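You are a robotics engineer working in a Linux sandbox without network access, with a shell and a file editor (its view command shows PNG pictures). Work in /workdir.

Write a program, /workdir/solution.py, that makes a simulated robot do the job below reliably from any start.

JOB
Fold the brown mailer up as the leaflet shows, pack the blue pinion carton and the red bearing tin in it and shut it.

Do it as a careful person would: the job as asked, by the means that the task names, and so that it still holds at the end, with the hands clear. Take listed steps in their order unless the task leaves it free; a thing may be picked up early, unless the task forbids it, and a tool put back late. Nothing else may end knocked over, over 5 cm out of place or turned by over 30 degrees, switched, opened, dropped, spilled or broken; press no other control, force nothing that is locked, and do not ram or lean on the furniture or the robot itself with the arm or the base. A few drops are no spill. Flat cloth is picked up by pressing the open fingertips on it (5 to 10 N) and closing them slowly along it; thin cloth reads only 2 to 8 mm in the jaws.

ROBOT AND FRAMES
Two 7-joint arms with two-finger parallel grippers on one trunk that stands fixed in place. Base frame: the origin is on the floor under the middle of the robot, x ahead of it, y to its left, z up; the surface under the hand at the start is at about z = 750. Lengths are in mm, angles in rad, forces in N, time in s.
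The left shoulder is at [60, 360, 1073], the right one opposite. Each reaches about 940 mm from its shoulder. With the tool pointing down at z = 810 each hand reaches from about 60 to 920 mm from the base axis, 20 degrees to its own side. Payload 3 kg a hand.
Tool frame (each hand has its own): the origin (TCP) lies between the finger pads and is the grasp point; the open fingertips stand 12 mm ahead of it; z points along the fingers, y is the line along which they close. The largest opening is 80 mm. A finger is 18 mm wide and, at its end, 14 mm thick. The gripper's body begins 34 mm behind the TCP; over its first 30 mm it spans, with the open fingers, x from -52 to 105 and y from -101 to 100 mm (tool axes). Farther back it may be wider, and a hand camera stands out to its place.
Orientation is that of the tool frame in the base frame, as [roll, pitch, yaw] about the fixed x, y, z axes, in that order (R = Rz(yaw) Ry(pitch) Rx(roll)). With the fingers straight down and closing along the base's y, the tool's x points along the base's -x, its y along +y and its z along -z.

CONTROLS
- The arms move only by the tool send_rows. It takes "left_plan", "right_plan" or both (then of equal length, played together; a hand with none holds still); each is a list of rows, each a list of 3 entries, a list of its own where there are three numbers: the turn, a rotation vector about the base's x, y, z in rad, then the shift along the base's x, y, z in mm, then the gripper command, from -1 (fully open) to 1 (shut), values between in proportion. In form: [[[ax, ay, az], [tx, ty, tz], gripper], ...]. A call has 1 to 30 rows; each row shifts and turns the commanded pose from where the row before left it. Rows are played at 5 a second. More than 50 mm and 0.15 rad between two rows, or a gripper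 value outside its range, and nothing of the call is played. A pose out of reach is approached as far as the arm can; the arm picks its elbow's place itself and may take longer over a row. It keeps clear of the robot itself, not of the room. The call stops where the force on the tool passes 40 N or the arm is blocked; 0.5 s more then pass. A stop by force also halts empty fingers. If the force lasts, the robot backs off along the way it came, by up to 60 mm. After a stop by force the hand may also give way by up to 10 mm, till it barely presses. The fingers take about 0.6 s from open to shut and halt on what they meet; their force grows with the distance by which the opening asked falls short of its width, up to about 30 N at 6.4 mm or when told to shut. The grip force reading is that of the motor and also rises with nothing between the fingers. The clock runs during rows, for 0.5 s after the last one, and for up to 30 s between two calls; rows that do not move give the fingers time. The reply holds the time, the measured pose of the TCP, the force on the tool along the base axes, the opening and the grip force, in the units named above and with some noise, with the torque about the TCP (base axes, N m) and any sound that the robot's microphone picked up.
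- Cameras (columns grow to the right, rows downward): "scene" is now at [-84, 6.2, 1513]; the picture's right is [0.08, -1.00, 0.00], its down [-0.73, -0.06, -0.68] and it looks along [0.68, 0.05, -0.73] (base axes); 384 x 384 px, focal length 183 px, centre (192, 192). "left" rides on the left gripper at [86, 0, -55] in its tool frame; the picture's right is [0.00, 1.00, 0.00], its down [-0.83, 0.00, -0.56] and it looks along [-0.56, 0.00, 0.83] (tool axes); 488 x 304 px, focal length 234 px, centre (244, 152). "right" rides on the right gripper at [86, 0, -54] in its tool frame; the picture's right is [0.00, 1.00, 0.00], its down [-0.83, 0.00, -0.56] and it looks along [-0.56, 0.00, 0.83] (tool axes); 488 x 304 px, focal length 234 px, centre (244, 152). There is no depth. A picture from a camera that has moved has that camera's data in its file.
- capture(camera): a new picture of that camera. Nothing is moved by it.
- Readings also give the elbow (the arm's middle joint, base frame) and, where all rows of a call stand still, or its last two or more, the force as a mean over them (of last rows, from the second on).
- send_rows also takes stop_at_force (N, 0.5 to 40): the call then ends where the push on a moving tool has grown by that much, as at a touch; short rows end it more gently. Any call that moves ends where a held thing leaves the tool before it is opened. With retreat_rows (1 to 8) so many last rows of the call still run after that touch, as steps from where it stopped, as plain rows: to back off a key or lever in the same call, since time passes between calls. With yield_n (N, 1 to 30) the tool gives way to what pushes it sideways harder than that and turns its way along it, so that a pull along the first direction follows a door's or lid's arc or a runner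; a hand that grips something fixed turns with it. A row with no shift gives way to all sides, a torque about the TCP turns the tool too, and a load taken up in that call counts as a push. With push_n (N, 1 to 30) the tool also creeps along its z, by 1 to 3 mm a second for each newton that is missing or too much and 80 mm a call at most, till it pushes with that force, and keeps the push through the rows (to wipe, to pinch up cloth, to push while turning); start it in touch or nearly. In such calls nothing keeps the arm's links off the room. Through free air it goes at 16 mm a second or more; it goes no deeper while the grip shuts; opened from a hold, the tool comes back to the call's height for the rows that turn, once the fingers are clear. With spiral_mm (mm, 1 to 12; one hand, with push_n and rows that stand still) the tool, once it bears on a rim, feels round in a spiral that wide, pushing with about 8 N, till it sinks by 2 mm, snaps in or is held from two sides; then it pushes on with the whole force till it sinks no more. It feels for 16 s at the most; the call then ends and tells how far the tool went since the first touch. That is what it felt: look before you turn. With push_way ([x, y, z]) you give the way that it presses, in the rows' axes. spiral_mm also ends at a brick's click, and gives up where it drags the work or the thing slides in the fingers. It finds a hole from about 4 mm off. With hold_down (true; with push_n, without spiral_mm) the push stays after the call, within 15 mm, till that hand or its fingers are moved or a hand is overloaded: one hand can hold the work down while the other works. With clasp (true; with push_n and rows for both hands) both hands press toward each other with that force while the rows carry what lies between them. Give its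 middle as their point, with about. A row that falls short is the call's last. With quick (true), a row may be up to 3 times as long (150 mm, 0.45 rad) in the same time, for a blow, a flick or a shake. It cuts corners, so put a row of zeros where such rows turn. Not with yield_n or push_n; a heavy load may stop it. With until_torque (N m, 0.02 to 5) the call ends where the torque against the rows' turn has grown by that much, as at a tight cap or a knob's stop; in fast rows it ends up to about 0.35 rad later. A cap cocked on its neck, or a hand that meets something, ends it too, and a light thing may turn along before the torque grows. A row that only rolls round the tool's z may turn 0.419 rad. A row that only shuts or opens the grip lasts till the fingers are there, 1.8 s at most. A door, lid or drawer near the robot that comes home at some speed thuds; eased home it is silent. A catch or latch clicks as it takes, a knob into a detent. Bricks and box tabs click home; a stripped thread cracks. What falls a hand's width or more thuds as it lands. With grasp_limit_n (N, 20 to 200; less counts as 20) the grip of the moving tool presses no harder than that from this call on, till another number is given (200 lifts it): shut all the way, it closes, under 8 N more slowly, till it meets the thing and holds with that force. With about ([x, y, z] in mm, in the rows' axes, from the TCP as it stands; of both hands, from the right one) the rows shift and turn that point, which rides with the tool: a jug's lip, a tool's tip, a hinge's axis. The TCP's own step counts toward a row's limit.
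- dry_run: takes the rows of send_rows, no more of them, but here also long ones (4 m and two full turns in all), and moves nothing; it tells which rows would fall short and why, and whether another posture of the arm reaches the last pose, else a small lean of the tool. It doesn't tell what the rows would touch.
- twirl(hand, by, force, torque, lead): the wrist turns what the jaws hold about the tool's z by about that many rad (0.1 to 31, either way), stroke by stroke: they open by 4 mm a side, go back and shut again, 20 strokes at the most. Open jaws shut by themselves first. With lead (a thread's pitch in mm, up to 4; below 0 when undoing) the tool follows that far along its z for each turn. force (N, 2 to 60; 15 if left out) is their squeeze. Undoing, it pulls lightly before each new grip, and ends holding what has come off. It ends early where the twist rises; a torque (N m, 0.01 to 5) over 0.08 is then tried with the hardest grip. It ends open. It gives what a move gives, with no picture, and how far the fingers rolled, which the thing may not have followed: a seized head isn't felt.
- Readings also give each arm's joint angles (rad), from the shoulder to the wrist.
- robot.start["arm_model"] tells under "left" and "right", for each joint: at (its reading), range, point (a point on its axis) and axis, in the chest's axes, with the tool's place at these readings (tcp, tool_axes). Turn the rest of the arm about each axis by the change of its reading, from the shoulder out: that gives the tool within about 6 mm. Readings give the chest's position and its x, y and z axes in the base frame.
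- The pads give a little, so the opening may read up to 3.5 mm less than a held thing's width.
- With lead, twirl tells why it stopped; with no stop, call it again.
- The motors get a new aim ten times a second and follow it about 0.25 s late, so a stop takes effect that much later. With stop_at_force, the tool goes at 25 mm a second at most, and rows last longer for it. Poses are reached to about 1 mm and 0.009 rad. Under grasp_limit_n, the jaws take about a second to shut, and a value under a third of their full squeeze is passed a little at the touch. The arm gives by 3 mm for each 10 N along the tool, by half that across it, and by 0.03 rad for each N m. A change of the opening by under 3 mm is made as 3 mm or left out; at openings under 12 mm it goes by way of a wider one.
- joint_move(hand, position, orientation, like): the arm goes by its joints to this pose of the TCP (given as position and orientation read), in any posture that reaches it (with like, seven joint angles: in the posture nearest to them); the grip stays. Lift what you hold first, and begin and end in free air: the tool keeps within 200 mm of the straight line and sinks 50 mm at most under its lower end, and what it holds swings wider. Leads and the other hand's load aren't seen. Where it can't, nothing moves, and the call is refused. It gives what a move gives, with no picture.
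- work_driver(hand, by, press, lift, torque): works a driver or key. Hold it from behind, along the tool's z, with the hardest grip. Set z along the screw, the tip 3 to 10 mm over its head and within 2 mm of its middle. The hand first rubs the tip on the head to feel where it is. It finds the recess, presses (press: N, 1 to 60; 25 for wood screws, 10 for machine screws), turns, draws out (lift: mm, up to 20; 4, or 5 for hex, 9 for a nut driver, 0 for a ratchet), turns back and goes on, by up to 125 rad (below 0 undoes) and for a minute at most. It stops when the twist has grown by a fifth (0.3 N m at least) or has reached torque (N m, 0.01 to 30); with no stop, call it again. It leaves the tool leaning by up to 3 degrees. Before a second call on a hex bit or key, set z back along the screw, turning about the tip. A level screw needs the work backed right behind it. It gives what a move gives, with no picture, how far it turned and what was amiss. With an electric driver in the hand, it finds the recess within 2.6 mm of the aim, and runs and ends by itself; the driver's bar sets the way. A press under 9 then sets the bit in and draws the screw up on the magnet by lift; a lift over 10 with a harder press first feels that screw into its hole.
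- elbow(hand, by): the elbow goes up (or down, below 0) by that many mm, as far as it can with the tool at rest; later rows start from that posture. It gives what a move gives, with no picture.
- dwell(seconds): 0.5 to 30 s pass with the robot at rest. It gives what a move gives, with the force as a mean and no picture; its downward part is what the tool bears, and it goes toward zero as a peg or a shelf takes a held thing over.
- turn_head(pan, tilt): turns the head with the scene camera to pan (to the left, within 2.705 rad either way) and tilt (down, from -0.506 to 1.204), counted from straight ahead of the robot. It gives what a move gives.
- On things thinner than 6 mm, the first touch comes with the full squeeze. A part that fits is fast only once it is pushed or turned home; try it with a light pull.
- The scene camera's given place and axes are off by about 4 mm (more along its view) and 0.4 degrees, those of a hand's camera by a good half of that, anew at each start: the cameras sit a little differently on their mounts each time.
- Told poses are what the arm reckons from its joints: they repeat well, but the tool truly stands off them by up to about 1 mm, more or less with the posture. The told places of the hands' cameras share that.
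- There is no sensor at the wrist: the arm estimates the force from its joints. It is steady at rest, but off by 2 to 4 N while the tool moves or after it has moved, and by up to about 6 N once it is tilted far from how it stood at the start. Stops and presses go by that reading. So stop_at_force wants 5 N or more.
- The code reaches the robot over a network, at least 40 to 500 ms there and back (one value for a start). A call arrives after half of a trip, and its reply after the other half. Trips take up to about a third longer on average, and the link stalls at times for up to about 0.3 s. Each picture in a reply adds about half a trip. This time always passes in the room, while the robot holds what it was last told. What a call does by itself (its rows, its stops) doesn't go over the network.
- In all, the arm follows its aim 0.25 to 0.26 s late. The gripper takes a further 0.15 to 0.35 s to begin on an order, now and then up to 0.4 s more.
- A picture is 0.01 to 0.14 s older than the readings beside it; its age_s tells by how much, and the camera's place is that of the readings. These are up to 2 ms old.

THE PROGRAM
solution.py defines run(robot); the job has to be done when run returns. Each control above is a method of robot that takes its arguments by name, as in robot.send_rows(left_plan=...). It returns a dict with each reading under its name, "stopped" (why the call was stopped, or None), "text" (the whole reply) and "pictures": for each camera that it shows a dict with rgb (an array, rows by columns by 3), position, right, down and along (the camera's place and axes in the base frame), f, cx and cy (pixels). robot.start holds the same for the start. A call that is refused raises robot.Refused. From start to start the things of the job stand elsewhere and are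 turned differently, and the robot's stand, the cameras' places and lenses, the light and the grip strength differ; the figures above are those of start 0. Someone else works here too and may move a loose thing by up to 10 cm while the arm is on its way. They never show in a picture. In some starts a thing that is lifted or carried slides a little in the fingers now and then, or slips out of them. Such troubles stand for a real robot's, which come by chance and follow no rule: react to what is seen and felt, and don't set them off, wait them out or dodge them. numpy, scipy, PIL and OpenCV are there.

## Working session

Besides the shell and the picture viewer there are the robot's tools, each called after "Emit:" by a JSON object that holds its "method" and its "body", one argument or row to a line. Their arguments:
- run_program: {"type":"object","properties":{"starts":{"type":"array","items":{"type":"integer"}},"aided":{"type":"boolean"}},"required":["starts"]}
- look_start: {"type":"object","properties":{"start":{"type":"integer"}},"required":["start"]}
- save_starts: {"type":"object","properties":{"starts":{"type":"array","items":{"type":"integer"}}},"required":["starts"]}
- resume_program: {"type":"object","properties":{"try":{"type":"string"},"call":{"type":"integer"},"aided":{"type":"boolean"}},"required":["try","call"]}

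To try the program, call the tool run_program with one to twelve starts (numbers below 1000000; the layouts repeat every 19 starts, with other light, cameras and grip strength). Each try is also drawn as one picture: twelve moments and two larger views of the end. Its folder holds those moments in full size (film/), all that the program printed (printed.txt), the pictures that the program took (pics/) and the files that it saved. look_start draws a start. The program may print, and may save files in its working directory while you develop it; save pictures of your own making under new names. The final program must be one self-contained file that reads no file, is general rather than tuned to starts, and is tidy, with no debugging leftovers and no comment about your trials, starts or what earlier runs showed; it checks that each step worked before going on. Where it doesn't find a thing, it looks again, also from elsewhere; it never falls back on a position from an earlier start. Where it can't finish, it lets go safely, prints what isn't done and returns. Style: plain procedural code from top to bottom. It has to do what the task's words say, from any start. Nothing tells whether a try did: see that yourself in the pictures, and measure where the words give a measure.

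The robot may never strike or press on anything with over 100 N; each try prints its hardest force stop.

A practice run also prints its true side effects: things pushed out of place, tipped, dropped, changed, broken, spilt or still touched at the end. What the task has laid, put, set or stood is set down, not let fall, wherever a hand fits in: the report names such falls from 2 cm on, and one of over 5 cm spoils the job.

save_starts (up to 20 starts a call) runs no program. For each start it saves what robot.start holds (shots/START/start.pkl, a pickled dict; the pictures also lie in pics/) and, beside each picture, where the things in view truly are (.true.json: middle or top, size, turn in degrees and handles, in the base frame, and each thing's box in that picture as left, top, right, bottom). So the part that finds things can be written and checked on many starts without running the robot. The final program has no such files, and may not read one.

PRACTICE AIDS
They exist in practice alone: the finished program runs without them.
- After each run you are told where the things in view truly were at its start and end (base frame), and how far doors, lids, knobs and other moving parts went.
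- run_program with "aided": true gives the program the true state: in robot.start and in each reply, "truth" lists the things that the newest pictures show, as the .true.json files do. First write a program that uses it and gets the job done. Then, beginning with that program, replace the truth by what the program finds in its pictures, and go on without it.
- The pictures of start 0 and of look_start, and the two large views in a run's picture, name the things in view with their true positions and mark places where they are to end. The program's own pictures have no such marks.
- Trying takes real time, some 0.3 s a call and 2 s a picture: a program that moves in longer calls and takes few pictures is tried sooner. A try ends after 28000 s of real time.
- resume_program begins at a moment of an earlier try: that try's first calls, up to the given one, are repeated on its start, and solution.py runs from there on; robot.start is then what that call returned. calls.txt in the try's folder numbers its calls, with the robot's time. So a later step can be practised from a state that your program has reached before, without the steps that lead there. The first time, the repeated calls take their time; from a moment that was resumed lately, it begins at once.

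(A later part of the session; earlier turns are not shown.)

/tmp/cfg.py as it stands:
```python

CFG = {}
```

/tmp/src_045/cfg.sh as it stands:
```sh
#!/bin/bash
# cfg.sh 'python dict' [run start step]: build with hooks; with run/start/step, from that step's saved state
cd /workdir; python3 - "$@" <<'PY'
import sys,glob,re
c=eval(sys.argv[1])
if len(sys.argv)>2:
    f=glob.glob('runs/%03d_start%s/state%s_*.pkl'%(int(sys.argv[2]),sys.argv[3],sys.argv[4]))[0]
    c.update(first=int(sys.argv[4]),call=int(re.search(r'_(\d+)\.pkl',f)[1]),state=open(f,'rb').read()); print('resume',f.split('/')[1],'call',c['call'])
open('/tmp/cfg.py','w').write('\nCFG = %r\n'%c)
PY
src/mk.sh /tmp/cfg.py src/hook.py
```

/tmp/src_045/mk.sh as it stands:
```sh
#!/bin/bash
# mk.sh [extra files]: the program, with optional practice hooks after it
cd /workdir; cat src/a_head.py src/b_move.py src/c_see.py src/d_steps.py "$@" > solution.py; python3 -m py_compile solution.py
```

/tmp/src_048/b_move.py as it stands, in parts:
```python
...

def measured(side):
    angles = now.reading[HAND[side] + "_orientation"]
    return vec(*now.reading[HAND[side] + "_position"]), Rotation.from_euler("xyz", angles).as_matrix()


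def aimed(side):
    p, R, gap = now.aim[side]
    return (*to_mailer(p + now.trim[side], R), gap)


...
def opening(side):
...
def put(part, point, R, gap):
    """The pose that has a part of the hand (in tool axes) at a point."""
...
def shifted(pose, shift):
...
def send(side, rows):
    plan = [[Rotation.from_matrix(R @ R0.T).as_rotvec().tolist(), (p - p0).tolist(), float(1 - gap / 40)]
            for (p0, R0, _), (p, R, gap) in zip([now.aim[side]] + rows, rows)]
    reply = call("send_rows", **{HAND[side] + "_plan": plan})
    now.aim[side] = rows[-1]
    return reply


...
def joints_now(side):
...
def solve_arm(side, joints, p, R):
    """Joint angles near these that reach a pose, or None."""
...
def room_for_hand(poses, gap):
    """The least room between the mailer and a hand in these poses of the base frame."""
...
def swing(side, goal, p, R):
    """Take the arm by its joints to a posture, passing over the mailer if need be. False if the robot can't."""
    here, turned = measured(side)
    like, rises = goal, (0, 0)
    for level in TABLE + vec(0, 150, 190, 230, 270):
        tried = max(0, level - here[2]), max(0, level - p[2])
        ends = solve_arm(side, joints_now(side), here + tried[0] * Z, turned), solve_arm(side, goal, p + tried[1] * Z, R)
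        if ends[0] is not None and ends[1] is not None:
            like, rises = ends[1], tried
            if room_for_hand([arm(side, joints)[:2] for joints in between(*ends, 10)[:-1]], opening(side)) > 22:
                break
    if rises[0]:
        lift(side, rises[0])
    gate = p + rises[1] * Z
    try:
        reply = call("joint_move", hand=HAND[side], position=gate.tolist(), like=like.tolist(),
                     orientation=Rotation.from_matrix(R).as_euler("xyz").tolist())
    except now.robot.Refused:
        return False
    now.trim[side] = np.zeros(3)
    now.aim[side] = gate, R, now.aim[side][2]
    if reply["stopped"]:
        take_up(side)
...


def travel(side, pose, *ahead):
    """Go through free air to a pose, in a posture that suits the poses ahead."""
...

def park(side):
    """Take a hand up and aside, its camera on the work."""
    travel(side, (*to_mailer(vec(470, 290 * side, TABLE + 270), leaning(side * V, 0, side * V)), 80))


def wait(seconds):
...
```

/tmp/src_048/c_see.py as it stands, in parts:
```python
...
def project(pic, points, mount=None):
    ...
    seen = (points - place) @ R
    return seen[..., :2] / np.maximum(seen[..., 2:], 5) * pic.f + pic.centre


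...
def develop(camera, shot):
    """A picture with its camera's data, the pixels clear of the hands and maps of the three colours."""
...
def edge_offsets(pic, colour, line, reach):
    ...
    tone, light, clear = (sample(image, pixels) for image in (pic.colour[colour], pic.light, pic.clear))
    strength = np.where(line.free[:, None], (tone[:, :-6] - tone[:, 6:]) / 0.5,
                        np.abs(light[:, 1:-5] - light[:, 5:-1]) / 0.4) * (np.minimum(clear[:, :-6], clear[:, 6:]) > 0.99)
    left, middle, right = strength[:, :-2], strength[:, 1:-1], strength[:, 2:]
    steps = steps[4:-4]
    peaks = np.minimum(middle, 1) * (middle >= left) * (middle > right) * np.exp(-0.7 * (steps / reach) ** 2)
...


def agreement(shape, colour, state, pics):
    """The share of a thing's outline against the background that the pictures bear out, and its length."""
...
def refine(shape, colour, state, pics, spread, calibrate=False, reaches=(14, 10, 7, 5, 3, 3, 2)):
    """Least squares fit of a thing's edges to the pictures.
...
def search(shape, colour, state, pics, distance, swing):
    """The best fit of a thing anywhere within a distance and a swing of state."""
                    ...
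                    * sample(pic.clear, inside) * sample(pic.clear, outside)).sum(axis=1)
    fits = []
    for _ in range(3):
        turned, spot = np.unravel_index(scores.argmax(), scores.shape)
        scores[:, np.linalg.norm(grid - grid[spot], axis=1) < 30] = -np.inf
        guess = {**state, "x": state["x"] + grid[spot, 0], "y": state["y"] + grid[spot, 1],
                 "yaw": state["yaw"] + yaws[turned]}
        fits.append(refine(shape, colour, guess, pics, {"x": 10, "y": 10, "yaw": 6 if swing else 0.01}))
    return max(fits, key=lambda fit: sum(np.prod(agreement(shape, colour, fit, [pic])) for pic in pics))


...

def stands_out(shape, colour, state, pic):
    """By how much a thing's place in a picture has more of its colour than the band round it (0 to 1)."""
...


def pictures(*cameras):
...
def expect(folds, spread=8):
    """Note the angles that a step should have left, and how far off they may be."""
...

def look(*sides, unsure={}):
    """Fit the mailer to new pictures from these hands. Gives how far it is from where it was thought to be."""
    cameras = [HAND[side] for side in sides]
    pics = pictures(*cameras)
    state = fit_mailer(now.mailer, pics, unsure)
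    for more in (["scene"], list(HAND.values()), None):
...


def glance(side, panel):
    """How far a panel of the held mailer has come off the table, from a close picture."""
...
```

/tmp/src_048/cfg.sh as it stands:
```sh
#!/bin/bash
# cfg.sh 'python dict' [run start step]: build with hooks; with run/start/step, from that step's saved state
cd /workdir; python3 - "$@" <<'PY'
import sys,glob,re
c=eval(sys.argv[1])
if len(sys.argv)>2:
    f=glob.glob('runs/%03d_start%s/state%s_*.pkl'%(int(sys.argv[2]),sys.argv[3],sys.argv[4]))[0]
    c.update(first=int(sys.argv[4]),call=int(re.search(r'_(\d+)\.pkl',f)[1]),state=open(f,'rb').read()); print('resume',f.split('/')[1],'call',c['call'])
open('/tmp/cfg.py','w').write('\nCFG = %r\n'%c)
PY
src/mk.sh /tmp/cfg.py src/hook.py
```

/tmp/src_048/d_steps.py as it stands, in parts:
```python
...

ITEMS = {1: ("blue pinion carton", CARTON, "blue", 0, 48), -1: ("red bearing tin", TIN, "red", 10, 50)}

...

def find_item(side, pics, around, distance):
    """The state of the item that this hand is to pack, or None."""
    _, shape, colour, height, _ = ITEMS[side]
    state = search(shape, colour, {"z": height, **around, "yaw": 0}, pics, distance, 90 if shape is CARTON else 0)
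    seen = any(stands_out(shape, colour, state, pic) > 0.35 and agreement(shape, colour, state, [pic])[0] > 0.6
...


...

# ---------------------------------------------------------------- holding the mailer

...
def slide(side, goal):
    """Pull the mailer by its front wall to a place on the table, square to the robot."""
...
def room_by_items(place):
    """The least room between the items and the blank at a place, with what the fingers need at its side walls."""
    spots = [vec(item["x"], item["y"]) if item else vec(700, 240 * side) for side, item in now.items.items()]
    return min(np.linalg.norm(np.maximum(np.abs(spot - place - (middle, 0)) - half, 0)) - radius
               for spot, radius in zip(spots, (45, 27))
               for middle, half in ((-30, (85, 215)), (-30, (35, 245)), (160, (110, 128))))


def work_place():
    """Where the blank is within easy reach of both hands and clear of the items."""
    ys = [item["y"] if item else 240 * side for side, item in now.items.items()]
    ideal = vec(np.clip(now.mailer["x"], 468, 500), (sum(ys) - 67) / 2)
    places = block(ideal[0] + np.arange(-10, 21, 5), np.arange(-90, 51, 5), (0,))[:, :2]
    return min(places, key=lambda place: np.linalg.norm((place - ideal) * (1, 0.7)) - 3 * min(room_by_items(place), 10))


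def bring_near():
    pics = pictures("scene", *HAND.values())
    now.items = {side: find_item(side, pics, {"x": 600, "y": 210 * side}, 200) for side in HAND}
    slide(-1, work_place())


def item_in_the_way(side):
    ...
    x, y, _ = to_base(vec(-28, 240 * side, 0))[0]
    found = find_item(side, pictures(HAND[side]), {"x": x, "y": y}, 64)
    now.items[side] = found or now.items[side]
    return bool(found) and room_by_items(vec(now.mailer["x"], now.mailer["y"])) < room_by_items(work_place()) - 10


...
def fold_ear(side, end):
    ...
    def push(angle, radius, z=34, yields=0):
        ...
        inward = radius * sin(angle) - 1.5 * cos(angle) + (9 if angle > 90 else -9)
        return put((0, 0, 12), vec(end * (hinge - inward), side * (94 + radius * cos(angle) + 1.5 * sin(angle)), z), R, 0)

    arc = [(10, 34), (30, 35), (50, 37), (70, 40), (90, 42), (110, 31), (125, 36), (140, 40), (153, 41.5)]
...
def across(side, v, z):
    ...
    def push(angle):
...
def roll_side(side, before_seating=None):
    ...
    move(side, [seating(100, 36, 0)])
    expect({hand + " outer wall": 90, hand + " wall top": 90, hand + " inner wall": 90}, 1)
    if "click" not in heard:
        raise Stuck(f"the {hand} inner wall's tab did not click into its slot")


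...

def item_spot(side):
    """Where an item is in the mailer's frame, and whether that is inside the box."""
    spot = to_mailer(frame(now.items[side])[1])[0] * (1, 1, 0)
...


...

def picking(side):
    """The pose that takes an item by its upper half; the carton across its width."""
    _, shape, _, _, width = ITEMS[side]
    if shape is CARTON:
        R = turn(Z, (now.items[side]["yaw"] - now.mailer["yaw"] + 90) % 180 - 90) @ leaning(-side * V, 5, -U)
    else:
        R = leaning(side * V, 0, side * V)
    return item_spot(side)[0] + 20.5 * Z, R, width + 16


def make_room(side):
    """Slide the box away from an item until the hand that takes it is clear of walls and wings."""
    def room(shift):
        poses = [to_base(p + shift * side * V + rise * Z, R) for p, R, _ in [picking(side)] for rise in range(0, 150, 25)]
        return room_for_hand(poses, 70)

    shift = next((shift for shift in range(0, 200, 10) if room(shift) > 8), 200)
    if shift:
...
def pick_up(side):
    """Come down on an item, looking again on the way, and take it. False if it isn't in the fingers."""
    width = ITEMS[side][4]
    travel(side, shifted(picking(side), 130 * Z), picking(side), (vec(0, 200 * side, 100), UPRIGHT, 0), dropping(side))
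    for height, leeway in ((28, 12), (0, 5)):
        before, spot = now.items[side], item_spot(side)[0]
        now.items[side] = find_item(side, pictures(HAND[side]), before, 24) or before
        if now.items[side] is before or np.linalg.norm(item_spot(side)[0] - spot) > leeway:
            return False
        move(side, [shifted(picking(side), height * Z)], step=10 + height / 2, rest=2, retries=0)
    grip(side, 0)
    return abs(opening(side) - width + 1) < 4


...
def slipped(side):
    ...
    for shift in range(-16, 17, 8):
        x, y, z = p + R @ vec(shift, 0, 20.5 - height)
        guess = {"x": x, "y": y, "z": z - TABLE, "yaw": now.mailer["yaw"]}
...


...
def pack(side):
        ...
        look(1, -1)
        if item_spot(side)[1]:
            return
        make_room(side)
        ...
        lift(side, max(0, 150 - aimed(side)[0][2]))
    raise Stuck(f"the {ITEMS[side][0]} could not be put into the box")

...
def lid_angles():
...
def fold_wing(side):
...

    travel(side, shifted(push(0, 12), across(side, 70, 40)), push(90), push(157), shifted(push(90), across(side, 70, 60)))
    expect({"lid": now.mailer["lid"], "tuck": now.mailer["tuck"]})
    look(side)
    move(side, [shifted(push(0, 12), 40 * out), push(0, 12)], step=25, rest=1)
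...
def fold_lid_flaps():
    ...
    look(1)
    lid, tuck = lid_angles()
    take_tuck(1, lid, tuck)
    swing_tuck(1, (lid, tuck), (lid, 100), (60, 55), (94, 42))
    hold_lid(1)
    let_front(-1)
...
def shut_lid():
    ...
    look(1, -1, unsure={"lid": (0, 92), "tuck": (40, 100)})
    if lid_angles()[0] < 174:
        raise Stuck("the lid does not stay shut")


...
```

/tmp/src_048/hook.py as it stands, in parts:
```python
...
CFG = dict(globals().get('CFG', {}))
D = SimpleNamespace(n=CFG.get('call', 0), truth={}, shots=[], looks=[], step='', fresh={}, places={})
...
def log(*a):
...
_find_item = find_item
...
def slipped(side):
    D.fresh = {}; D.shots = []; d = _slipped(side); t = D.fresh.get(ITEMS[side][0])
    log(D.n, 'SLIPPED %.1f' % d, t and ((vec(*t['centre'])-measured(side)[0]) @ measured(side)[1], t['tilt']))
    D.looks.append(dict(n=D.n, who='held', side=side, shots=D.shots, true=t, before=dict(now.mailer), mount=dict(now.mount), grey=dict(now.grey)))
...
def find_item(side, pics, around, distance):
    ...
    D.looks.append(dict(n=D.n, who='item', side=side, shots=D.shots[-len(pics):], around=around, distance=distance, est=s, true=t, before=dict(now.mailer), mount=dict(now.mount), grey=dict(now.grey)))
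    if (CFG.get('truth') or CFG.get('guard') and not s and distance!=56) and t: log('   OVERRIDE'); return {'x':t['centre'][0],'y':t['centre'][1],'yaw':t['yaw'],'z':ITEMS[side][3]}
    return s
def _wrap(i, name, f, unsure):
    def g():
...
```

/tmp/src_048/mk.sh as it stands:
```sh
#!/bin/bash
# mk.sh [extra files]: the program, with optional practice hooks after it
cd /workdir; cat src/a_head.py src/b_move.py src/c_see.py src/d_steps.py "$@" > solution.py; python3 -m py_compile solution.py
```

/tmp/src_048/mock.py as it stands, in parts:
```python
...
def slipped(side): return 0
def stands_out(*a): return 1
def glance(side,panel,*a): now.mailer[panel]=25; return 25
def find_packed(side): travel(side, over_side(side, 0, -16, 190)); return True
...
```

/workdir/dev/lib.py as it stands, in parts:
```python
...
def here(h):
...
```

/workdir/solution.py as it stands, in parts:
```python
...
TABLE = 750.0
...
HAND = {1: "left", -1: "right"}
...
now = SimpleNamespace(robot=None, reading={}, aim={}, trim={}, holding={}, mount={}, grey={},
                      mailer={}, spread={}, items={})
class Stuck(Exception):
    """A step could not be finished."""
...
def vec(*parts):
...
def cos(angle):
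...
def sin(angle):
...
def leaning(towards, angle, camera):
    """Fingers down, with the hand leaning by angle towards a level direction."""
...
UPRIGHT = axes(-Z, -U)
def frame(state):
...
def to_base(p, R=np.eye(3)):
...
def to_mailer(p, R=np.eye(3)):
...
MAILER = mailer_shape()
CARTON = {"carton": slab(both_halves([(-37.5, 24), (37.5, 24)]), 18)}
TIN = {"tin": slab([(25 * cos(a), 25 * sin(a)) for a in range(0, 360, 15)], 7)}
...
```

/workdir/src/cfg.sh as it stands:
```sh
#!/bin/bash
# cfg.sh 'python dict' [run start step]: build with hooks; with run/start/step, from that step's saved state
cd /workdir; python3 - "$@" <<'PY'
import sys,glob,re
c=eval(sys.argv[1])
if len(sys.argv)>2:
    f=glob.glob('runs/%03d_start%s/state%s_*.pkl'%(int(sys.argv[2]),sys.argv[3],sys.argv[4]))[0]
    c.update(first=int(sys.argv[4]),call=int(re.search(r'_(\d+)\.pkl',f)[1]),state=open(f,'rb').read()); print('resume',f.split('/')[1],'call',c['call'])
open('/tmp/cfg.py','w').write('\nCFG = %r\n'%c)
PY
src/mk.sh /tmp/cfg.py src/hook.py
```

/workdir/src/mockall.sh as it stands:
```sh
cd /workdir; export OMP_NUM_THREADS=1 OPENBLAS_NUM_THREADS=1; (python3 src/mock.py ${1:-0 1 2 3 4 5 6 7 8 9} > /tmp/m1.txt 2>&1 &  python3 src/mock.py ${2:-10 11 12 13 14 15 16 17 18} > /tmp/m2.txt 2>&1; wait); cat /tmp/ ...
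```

```bash
cd /workdir; python3 - <<'EOF'
def edit(path, pairs):
    s=open(path).read()
    for a,b in pairs:
        assert s.count(a)==1, (s.count(a), a)
        s=s.replace(a,b)
    open(path,'w').write(s)

edit('src/b_move.py', [
("""    plan = [[Rotation.from_matrix(R @ R0.T).as_rotvec().tolist(), (p - p0).tolist(), float(1 - gap / 40)]
""","""    plan = [[Rotation.from_matrix(R @ R0.T).as_rotvec().tolist(), (p - p0).tolist(), float(max(-1, 1 - gap / 40))]
"""),
("""        tried = max(0, level - here[2]), max(0, level - p[2])
        ends = solve_arm(side, joints_now(side), here + tried[0] * Z, turned), solve_arm(side, goal, p + tried[1] * Z, R)
""","""        tried = max(0, level - here[2]), max(0, level - p[2])
        ends = (solve_arm(side, joints_now(side), here + tried[0] * Z, turned),
                solve_arm(side, goal, p + tried[1] * Z, R))
"""),
("""def aimed(side):
""","""def aimed(side):
    \"\"\"The pose that a hand was last told to take, in the mailer's frame.\"\"\"
"""),
("""def measured(side):
""","""def measured(side):
    \"\"\"TCP and tool axes as the robot reads them, in the base frame.\"\"\"
"""),
])

edit('src/c_see.py', [
("""    fits = []
    for _ in range(3):
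        turned, spot = np.unravel_index(scores.argmax(), scores.shape)
        scores[:, np.linalg.norm(grid - grid[spot], axis=1) < 30] = -np.inf
        guess = {**state, "x": state["x"] + grid[spot, 0], "y": state["y"] + grid[spot, 1],
                 "yaw": state["yaw"] + yaws[turned]}
        fits.append(refine(shape, colour, guess, pics, {"x": 10, "y": 10, "yaw": 6 if swing else 0.01}))
""","""    guesses = [state]
    for _ in range(3):
        turned, spot = np.unravel_index(scores.argmax(), scores.shape)
        scores[:, np.linalg.norm(grid - grid[spot], axis=1) < 30] = -np.inf
        guesses.append({**state, "x": state["x"] + grid[spot, 0], "y": state["y"] + grid[spot, 1],
                        "yaw": state["yaw"] + yaws[turned]})
    fits = [refine(shape, colour, guess, pics, {"x": 10, "y": 10, "yaw": 6 if swing else 0.01}) for guess in guesses]
"""),
("""    strength = np.where(line.free[:, None], (tone[:, :-6] - tone[:, 6:]) / 0.5,
                        np.abs(light[:, 1:-5] - light[:, 5:-1]) / 0.4) * (np.minimum(clear[:, :-6], clear[:, 6:]) > 0.99)
""","""    strength = np.where(line.free[:, None], (tone[:, :-6] - tone[:, 6:]) / 0.5,
                        np.abs(light[:, 1:-5] - light[:, 5:-1]) / 0.4)
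    strength *= np.minimum(clear[:, :-6], clear[:, 6:]) > 0.99
"""),
("""def look(*sides, unsure={}):
    \"\"\"Fit the mailer to new pictures from these hands. Gives how far it is from where it was thought to be.\"\"\"
    cameras = [HAND[side] for side in sides]
    pics = pictures(*cameras)
""","""def look(*sides, unsure=None):
    \"\"\"Fit the mailer to new pictures from these hands. Gives how far it is from where it was thought to be.\"\"\"
    unsure = unsure or {}
    pics = pictures(*[HAND[side] for side in sides])
"""),
])

s=open('src/d_steps.py').read()
a=s.index("ITEMS = {1:"); b=s.index("# ---------------------------------------------------------------- holding the mailer")
s=s[:a]+'''ITEMS = {1: SimpleNamespace(name="blue pinion carton", shape=CARTON, colour="blue", base=0, width=48, swing=90),
         -1: SimpleNamespace(name="red bearing tin", shape=TIN, colour="red", base=10, width=50, swing=0)}


def over_side(side, u=20, v=160, z=200):
    """A pose from which a hand's camera has the mailer in view from that hand's side."""
    return vec(u, side * v, z), leaning(side * V, 0, side * V), 80


def survey():
    """Find the flat blank, and learn from it how the hands' cameras sit."""
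    flat = {**dict.fromkeys(MAILER, 0), "x": 480, "y": 0, "yaw": 0}
    pics = [develop(camera, shot) for camera, shot in now.robot.start["pictures"].items()]
    now.mailer = search(MAILER, "brown", flat, pics, 240, 90)
    found = agreement(MAILER, "brown", now.mailer, pics)[0] > 0.6
    for _ in range(4):
        park(-1)
        if not found:
            park(1)
            now.mailer = search(MAILER, "brown", flat, pictures("scene", *HAND.values()), 240, 90)
        pics = []
        for side in HAND:
            for pose in ((vec(-60, 40 * side, 270), UPRIGHT, 80), over_side(side, 80, 140, 240),
                         over_side(side, 10, 120, 150)):
                travel(side, pose)
                wait(0.5)
                pics += pictures(HAND[side])
            park(side)
        now.mailer = refine(MAILER, "brown", now.mailer, pics, {"x": 10, "y": 10, "yaw": 5}, calibrate=True)
        found = min(agreement(MAILER, "brown", now.mailer, [pic])[0] for pic in pics) > 0.8
        if found:
            return
    raise Stuck("the flat mailer was not found")


def find_item(side, pics, around, distance, floor=0):
    """Whether this hand's item is to be seen within a distance of a place; if so, note where it is."""
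    item = ITEMS[side]
    state = search(item.shape, item.colour, {"yaw": 0, **around, "z": floor + item.base}, pics, distance, item.swing)
    seen = any(stands_out(item.shape, item.colour, state, pic) > 0.35
               and agreement(item.shape, item.colour, state, [pic])[0] > 0.6 for pic in pics)
    if seen:
        now.items[side] = state
    return seen


def item_spot(side):
    """Where an item is in the mailer's frame."""
    return to_mailer(frame(now.items[side])[1])[0] * (1, 1, 0)


def in_box(side):
    u, v, _ = item_spot(side)
    return abs(u) < 40 and abs(v) < 65


def find_packed(side):
    """Look straight down into the box: is the item in it?"""
    travel(side, over_side(side, 0, -16, 190))
    middle = {"x": now.mailer["x"], "y": now.mailer["y"]}
    return find_item(side, pictures(HAND[side]), middle, 56, floor=3) and in_box(side)


def seek_item(side):
    """Find an item on this hand's half of the table or in the box, from more and more places."""
    around = now.items.get(side, {"x": 600, "y": 210 * side})

    def seen_from(x, y):
        park(side, x, y)
        return find_item(side, pictures(HAND[side], HAND[-side], "scene"), around, 250)

    park(-side)
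    if not (seen_from(470, 290) or find_packed(side) or seen_from(around["x"], around["y"] * side)
            or seen_from(650, 250) or seen_from(420, 150)):
        raise Stuck(f"the {ITEMS[side].name} is not to be seen")


'''+s[b:]
a=s.index("def item_spot(side):\n    \"\"\"Where an item is in the mailer's frame, and"); b=s.index("def picking(side):")
s=s[:a]+s[b:]
open('src/d_steps.py','w').write(s)

edit('src/b_move.py', [
("""def park(side):
    \"\"\"Take a hand up and aside, its camera on the work.\"\"\"
    travel(side, (*to_mailer(vec(470, 290 * side, TABLE + 270), leaning(side * V, 0, side * V)), 80))
""","""def park(side, ahead=470, aside=290):
    \"\"\"Take a hand up and to its own side of the robot, its camera on the work.\"\"\"
    travel(side, (*to_mailer(vec(ahead, aside * side, TABLE + 270), leaning(side * V, 0, side * V)), 80))
""")])

edit('src/d_steps.py', [
("""    spots = [vec(item["x"], item["y"]) if item else vec(700, 240 * side) for side, item in now.items.items()]
    return min(np.linalg.norm(np.maximum(np.abs(spot - place - (middle, 0)) - half, 0)) - radius
""","""    spots = [vec(now.items[side]["x"], now.items[side]["y"]) for side in HAND]
    return min(np.linalg.norm(np.maximum(np.abs(spot - place - (middle, 0)) - half, 0)) - radius
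"""),
("""    ys = [item["y"] if item else 240 * side for side, item in now.items.items()]
    ideal = vec(np.clip(now.mailer["x"], 468, 500), (sum(ys) - 67) / 2)
""","""    ideal = vec(np.clip(now.mailer["x"], 468, 500), (now.items[1]["y"] + now.items[-1]["y"] - 67) / 2)
"""),
("""def bring_near():
    pics = pictures("scene", *HAND.values())
    now.items = {side: find_item(side, pics, {"x": 600, "y": 210 * side}, 200) for side in HAND}
    slide(-1, work_place())
""","""def bring_near():
    \"\"\"Find both items, and pull the blank to where it can be worked between them.\"\"\"
    for side in HAND:
        seek_item(side)
    slide(-1, work_place())
"""),
("""    found = find_item(side, pictures(HAND[side]), {"x": x, "y": y}, 64)
    now.items[side] = found or now.items[side]
    return bool(found) and room_by_items(vec(now.mailer["x"], now.mailer["y"])) < room_by_items(work_place()) - 10
""","""    return (find_item(side, pictures(HAND[side]), {"x": x, "y": y}, 64)
            and room_by_items(vec(now.mailer["x"], now.mailer["y"])) < room_by_items(work_place()) - 10)
"""),
("""        return put((0, 0, 12), vec(end * (hinge - inward), side * (94 + radius * cos(angle) + 1.5 * sin(angle)), z), R, 0)
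""","""        outward = 94 + radius * cos(angle) + 1.5 * sin(angle)
        return put((0, 0, 12), vec(end * (hinge - inward), side * outward, z), R, 0)
"""),
("""    expect({hand + " outer wall": 90, hand + " wall top": 90, hand + " inner wall": 90}, 1)
""","""    expect({f"{hand} {part}": 90 for part in ("front ear", "back ear", "outer wall", "wall top", "inner wall")}, 0.5)
"""),
("""    _, shape, _, _, width = ITEMS[side]
    if shape is CARTON:
""","""    if ITEMS[side].shape is CARTON:
"""),
("""    return item_spot(side)[0] + 20.5 * Z, R, width + 16
""","""    return item_spot(side) + 20.5 * Z, R, ITEMS[side].width + 16
"""),
("""    def room(shift):
        poses = [to_base(p + shift * side * V + rise * Z, R) for p, R, _ in [picking(side)] for rise in range(0, 150, 25)]
        return room_for_hand(poses, 70)

""","""    p, R, _ = picking(side)

    def room(shift):
        return room_for_hand([to_base(p + across(side, shift, rise), R) for rise in range(0, 150, 25)], 70)

"""),
("""    width = ITEMS[side][4]
    travel(side, shifted(picking(side), 130 * Z)""","""    travel(side, shifted(picking(side), 130 * Z)"""),
("""        before, spot = now.items[side], item_spot(side)[0]
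        now.items[side] = find_item(side, pictures(HAND[side]), before, 24) or before
        if now.items[side] is before or np.linalg.norm(item_spot(side)[0] - spot) > leeway:
            return False
""","""        spot = item_spot(side)
        seen = find_item(side, pictures(HAND[side]), now.items[side], 24)
        if not seen or np.linalg.norm(item_spot(side) - spot) > leeway:
            return False
"""),
("abs(opening(side) - width + 1) < 4","abs(opening(side) - ITEMS[side].width + 1) < 4"),
("""    _, shape, colour, height, _ = ITEMS[side]
    pic, = pictures""","""    shape, colour = ITEMS[side].shape, ITEMS[side].colour
    pic, = pictures"""),
("vec(shift, 0, 20.5 - height)","vec(shift, 0, 20.5 - ITEMS[side].base)"),
("""    width = ITEMS[side][4]
    start, drop""","""    width = ITEMS[side].width
    start, drop"""),
("        if item_spot(side)[1]:\n","        if in_box(side):\n"),
("f\"the {ITEMS[side][0]} could not","f\"the {ITEMS[side].name} could not"),
("""    travel(side, shifted(push(0, 12), across(side, 70, 40)), push(90), push(157), shifted(push(90), across(side, 70, 60)))
""","""    travel(side, shifted(push(0, 12), across(side, 70, 40)), push(90), push(157),
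           shifted(push(90), across(side, 70, 60)))
"""),
("""    if lid_angles()[0] < 174:
        raise Stuck("the lid does not stay shut")
""","""    lid, tuck = lid_angles()
    if lid < 174 or tuck < 76:
        raise Stuck("the lid does not stay shut with its tuck inside")
"""),
])

edit('src/hook.py', [
("def look(*sides, unsure={}):\n","def look(*sides, unsure=None):\n    unsure = unsure or {}\n"),
("t = D.fresh.get(ITEMS[side][0])\n    log(D.n, 'SLIPPED","t = D.fresh.get(ITEMS[side].name)\n    log(D.n, 'SLIPPED"),
("""def find_item(side, pics, around, distance):
    s = _find_item(side, pics, around, distance); t = D.fresh.get(ITEMS[side][0])
    log(D.n, 'ITEM', ITEMS[side][0],""","""def find_item(side, pics, around, distance, floor=0):
    seen = _find_item(side, pics, around, distance, floor); t = D.fresh.get(ITEMS[side].name); s = now.items[side] if seen else None
    log(D.n, 'ITEM', ITEMS[side].name,"""),
("""    if (CFG.get('truth') or CFG.get('guard') and not s and distance!=56) and t: log('   OVERRIDE'); return {'x':t['centre'][0],'y':t['centre'][1],'yaw':t['yaw'],'z':ITEMS[side][3]}
    return s
""","    return seen\n"),
])
edit('src/mock.py',[("def stands_out","def _unused"),("def glance","def stands_out(*a): return 1\ndef glance")])
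EOF
sed -i 's/ITEMS\[lk\[.side.\]\]\[1\]/ITEMS[lk["side"]].shape/' dev/vl.py
src/mk.sh; awk 'length>120{print FILENAME": "FNR}' solution.py; python3 -m pyflakes solution.py 2>&1 | head; grep -n "ITEMS\[side\]\[" solution.py; src/mockall.sh "0 3" "6 15"
```

```text
python3.13: No module named pyflakes
0 at 463 -60 fold_front:arms=24 park:arms=37 approach:rJdev=-92 hold_floor:rJdev=-75 pry:elbowcall=-1 fold_wing:rJdev=-76
3 at 468 -45 fold_front:arms=18 pry:arms=45 park:arms=11 fold_back:leaflet=-0 pry:shirt=-2 pick_up:shirt=-8 pick_up:elbowcall=-1 fold_wing:rJdev=-87
6 at 500 -50 fold_front:arms=24 pry:elbowcall=-1
15 at 500 50 fold_front:arms=18 pry:arms=45 park:arms=38 pry:elbowcall=-1 roll_side:elbowcall=-1 pick_up:shirt=2 park:rJdev=-73 fold_wing:wall=26
```

```bash
cd /workdir; src/cfg.sh "{}"
```

```text
(no output)
```

Emit:
{"method": "run_program", "body": {
  "starts": [96,97,99,102,103,104,105,106,107,108],
  "aided": true
}}

```text
start 96: the program ran to its end; ended at 978 s after 551 calls; force stops 2, the hardest at 40 N; side effects: none; picture: runs/049_start96/film.png
truly, at the start (base frame, mm): brown mailer middle [529.0, 60.0, 751.0], turned -96.0 degrees; blue pinion carton middle [690.0, 264.0, 759.0], turned 13.0 degrees; brown mailer inside top [533.0, 60.0, 753.0], turned -96.0 degrees; red bearing tin middle [605.0, -180.0, 758.0], turned -111.0 degrees; yellow club t-shirt middle [611.0, 462.0, 802.0], its own corners (two of the hem, then the upper outer ends) [[731.0, 483.0, 805.0], [728.0, 418.0, 800.0], [641.0, 391.0, 801.0], [645.0, 534.0, 803.0]], the middle of its top edge [736.0, 462.0, 799.0], 27% lying open; brown mailer left inner wall middle [550.0, 240.0, 751.0], turned to -0.0 degrees (shut 90.0, open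 0.0); folded yellow club t-shirt middle [631.0, 469.0, 781.0], turned -89.0 degrees; brown mailer left wall top middle [546.0, 207.0, 751.0], turned to -0.0 degrees (shut 90.0, open 0.0); folded yellow club t-shirt middle [629.0, 461.0, 760.0], turned -91.0 degrees; brown mailer left outer wall middle [542.0, 174.0, 751.0], turned to -0.0 degrees (shut 90.0, open 0.0); brown mailer left back ear middle [621.0, 153.0, 751.0], turned to 0.0 degrees (shut 90.0, open 0.0); brown mailer left lid wing middle [702.0, 136.0, 751.0], turned to 0.0 degrees (shut 90.0, open 0.0); brown mailer right inner wall middle [509.0, -119.0, 751.0], turned to -0.0 degrees (shut 90.0, open 0.0); brown mailer left front ear middle [461.0, 171.0, 751.0], turned to -0.0 degrees (shut 90.0, open 0.0); instruction sheet middle [485.0, -400.0, 750.0], its own corners [[373.0, -337.0, 750.0], [388.0, -485.0, 750.0], [597.0, -463.0, 750.0], [582.0, -316.0, 750.0]], 100% lying open; brown mailer right wall top middle [513.0, -87.0, 751.0], turned to -0.0 degrees (shut 90.0, open 0.0)
truly, at the end (base frame, mm): brown mailer middle [553.0, 61.0, 751.0], turned -68.0 degrees; blue pinion carton middle [546.0, 88.0, 762.0], turned 23.0 degrees; brown mailer inside top [557.0, 63.0, 753.0], turned -68.0 degrees; brown mailer right lid wing middle [577.0, -5.0, 825.0], turned to 94.0 degrees (shut 90.0, open 0.0); brown mailer left lid wing middle [524.0, 127.0, 825.0], turned to 90.0 degrees (shut 90.0, open 0.0); brown mailer right wall top middle [583.0, -13.0, 812.0], turned to 91.5 degrees (shut 90.0, open 0.0); brown mailer left wall top middle [523.0, 136.0, 812.0], turned to 90.9 degrees (shut 90.0, open 0.0); brown mailer tuck flap middle [502.0, 40.0, 868.0], turned to 47.5 degrees (shut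 90.0, open 0.0); brown mailer lid middle [563.0, 65.0, 843.0], turned to 52.0 degrees (shut 90.0, open 0.0); brown mailer right outer wall middle [584.0, -16.0, 782.0], turned to 89.6 degrees (shut 90.0, open 0.0); brown mailer left outer wall middle [522.0, 139.0, 782.0], turned to 89.6 degrees (shut 90.0, open 0.0); brown mailer front wall middle [506.0, 42.0, 782.0], turned to 90.7 degrees (shut 90.0, open 0.0); brown mailer back wall middle [600.0, 80.0, 782.0], turned to 90.9 degrees (shut 90.0, open 0.0); yellow club t-shirt middle [611.0, 462.0, 802.0], its own corners (two of the hem, then the upper outer ends) [[731.0, 483.0, 805.0], [728.0, 418.0, 800.0], [641.0, 391.0, 801.0], [645.0, 534.0, 803.0]], the middle of its top edge [736.0, 462.0, 799.0], 27% lying open; folded yellow club t-shirt middle [631.0, 469.0, 781.0], turned -89.0 degrees; folded yellow club t-shirt middle [629.0, 461.0, 760.0], turned -91.0 degrees
truly, parts that move: brown mailer left inner wall turns from 90 (shut) to 0 (open) degrees: -0 at the start, -0 to 154.2 on the way, 88.4 at the end; brown mailer left wall top turns from 90 (shut) to 0 (open) degrees: -0 at the start, -0 to 94.1 on the way, 90.9 at the end; brown mailer left outer wall turns from 90 (shut) to 0 (open) degrees: -0 at the start, -0 to 90.5 on the way, 89.6 at the end; brown mailer left back ear turns from 90 (shut) to 0 (open) degrees: 0 at the start, 0 to 157.9 on the way, 89.4 at the end; brown mailer left lid wing turns from 90 (shut) to 0 (open) degrees: 0 at the start, -1.1 to 158.3 on the way, 90 at the end; brown mailer right inner wall turns from 90 (shut) to 0 (open) degrees: -0 at the start, -0 to 154.3 on the way, 87.7 at the end; brown mailer left front ear turns from 90 (shut) to 0 (open) degrees: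 -0 at the start, -0 to 152.1 on the way, 89.4 at the end; brown mailer right wall top turns from 90 (shut) to 0 (open) degrees: -0 at the start, -0 to 94.1 on the way, 91.5 at the end
Trouble: the lid does not stay shut with its tuck inside.
Trouble: the lid does not stay shut with its tuck inside.
Trouble: the lid does not stay shut with its tuck inside.
Not done: shutting the lid.

start 97: the program ran to its end; ended at 902 s after 492 calls; force stops 0; side effects: none; picture: runs/049_start97/film.png
truly, at the start (base frame, mm): brown mailer middle [555.0, 49.0, 751.0], turned -86.0 degrees; blue pinion carton middle [656.0, 228.0, 759.0], turned -6.0 degrees; brown mailer inside top [559.0, 50.0, 753.0], turned -86.0 degrees; red bearing tin middle [680.0, -260.0, 758.0], turned -115.0 degrees; brown mailer left inner wall middle [543.0, 230.0, 751.0], turned to -0.0 degrees (shut 90.0, open 0.0); brown mailer left wall top middle [545.0, 197.0, 751.0], turned to -0.0 degrees (shut 90.0, open 0.0); brown mailer left back ear middle [629.0, 157.0, 751.0], turned to 0.0 degrees (shut 90.0, open 0.0); brown mailer left outer wall middle [547.0, 163.0, 751.0], turned to -0.0 degrees (shut 90.0, open 0.0); yellow club t-shirt middle [611.0, 412.0, 802.0], its own corners (two of the hem, then the upper outer ends) [[731.0, 433.0, 805.0], [728.0, 368.0, 800.0], [641.0, 341.0, 801.0], [645.0, 484.0, 803.0]], the middle of its top edge [736.0, 412.0, 799.0], 27% lying open; brown mailer left lid wing middle [711.0, 154.0, 751.0], turned to 0.0 degrees (shut 90.0, open 0.0); folded yellow club t-shirt middle [631.0, 419.0, 781.0], turned -89.0 degrees; folded yellow club t-shirt middle [629.0, 411.0, 760.0], turned -91.0 degrees; brown mailer left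 front ear middle [468.0, 146.0, 751.0], turned to -0.0 degrees (shut 90.0, open 0.0); brown mailer back wall middle [637.0, 55.0, 751.0], turned to -0.0 degrees (shut 90.0, open 0.0); brown mailer lid middle [717.0, 60.0, 751.0], turned to -0.0 degrees (shut 90.0, open 0.0); brown mailer right inner wall middle [567.0, -131.0, 751.0], turned to -0.0 degrees (shut 90.0, open 0.0)
truly, at the end (base frame, mm): brown mailer right wall top middle [504.0, -133.0, 812.0], turned to 91.2 degrees (shut 90.0, open 0.0); brown mailer left wall top middle [502.0, 28.0, 812.0], turned to 91.5 degrees (shut 90.0, open 0.0); brown mailer right outer wall middle [504.0, -136.0, 782.0], turned to 89.5 degrees (shut 90.0, open 0.0); brown mailer right lid wing middle [505.0, -123.0, 788.0], turned to 92.9 degrees (shut 90.0, open 0.0); brown mailer left outer wall middle [502.0, 31.0, 782.0], turned to 89.6 degrees (shut 90.0, open 0.0); brown mailer left lid wing middle [504.0, 19.0, 788.0], turned to 90.5 degrees (shut 90.0, open 0.0); brown mailer right inner wall middle [504.0, -129.0, 783.0], turned to 88.1 degrees (shut 90.0, open 0.0); brown mailer left inner wall middle [502.0, 24.0, 783.0], turned to 87.8 degrees (shut 90.0, open 0.0); brown mailer lid middle [504.0, -52.0, 810.0], turned to 91.5 degrees (shut 90.0, open 0.0); brown mailer back wall middle [554.0, -52.0, 782.0], turned to 91.1 degrees (shut 90.0, open 0.0); brown mailer front wall middle [451.0, -53.0, 782.0], turned to 89.3 degrees (shut 90.0, open 0.0); instruction sheet middle [485.0, -450.0, 750.0], its own corners [[373.0, -387.0, 750.0], [388.0, -535.0, 750.0], [597.0, -513.0, 750.0], [582.0, -366.0, 750.0]], 100% lying open; yellow club t-shirt middle [611.0, 412.0, 802.0], its own corners (two of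 the hem, then the upper outer ends) [[731.0, 433.0, 805.0], [728.0, 368.0, 800.0], [641.0, 341.0, 801.0], [645.0, 484.0, 803.0]], the middle of its top edge [736.0, 412.0, 799.0], 27% lying open; folded yellow club t-shirt middle [629.0, 411.0, 760.0], turned -91.0 degrees
truly, parts that move: brown mailer left inner wall turns from 90 (shut) to 0 (open) degrees: -0 at the start, -0 to 154.3 on the way, 87.8 at the end; brown mailer left wall top turns from 90 (shut) to 0 (open) degrees: -0 at the start, -0 to 94.1 on the way, 91.5 at the end; brown mailer left back ear turns from 90 (shut) to 0 (open) degrees: 0 at the start, 0 to 158.1 on the way, 89.4 at the end; brown mailer left outer wall turns from 90 (shut) to 0 (open) degrees: -0 at the start, -0.1 to 90.5 on the way, 89.6 at the end; brown mailer left lid wing turns from 90 (shut) to 0 (open) degrees: 0 at the start, -1.5 to 158.2 on the way, 90.5 at the end; brown mailer left front ear turns from 90 (shut) to 0 (open) degrees: -0 at the start, -0 to 152 on the way, 89.4 at the end; brown mailer back wall turns from 90 (shut) to 0 (open) degrees: -0 at the start, -0 to 130.5 on the way, 91.1 at the end; brown mailer lid turns from 90 (shut) to 0 (open) degrees: -0 at the start, -81.8 to 91.5 on the way, 91.5 at the end
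The mailer is folded, packed and shut.

start 99: the program ran to its end; ended at 839 s after 485 calls; force stops 2, the hardest at 40 N; side effects: none; picture: runs/049_start99/film.png
truly, at the start (base frame, mm): brown mailer middle [456.0, 66.0, 751.0], turned -81.0 degrees; blue pinion carton middle [540.0, 242.0, 759.0], turned 0.0 degrees; brown mailer inside top [460.0, 67.0, 753.0], turned -81.0 degrees; red bearing tin middle [564.0, -249.0, 758.0], turned -122.0 degrees; yellow club t-shirt middle [511.0, 412.0, 802.0], its own corners (two of the hem, then the upper outer ends) [[631.0, 433.0, 805.0], [628.0, 368.0, 800.0], [541.0, 342.0, 801.0], [545.0, 484.0, 803.0]], the middle of its top edge [636.0, 412.0, 799.0], 27% lying open; folded yellow club t-shirt middle [529.0, 411.0, 760.0], turned -91.0 degrees; brown mailer left lid wing middle [603.0, 184.0, 751.0], turned to 0.0 degrees (shut 90.0, open 0.0); brown mailer left back ear middle [521.0, 180.0, 751.0], turned to 0.0 degrees (shut 90.0, open 0.0); brown mailer right inner wall middle [483.0, -113.0, 751.0], turned to -0.0 degrees (shut 90.0, open 0.0); brown mailer left inner wall middle [429.0, 245.0, 751.0], turned to -0.0 degrees (shut 90.0, open 0.0); brown mailer right wall top middle [478.0, -80.0, 751.0], turned to -0.0 degrees (shut 90.0, open 0.0); brown mailer right back ear middle [551.0, -23.0, 751.0], turned to 0.0 degrees (shut 90.0, open 0.0); brown mailer left outer wall middle [439.0, 179.0, 751.0], turned to -0.0 degrees (shut 90.0, open 0.0); brown mailer right lid wing middle [631.0, -3.0, 751.0], turned to 0.0 degrees (shut 90.0, open 0.0); brown mailer right outer wall middle [473.0, -46.0, 751.0], turned to -0.0 degrees (shut 90.0, open 0.0); brown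 mailer lid middle [617.0, 91.0, 751.0], turned to -0.0 degrees (shut 90.0, open 0.0)
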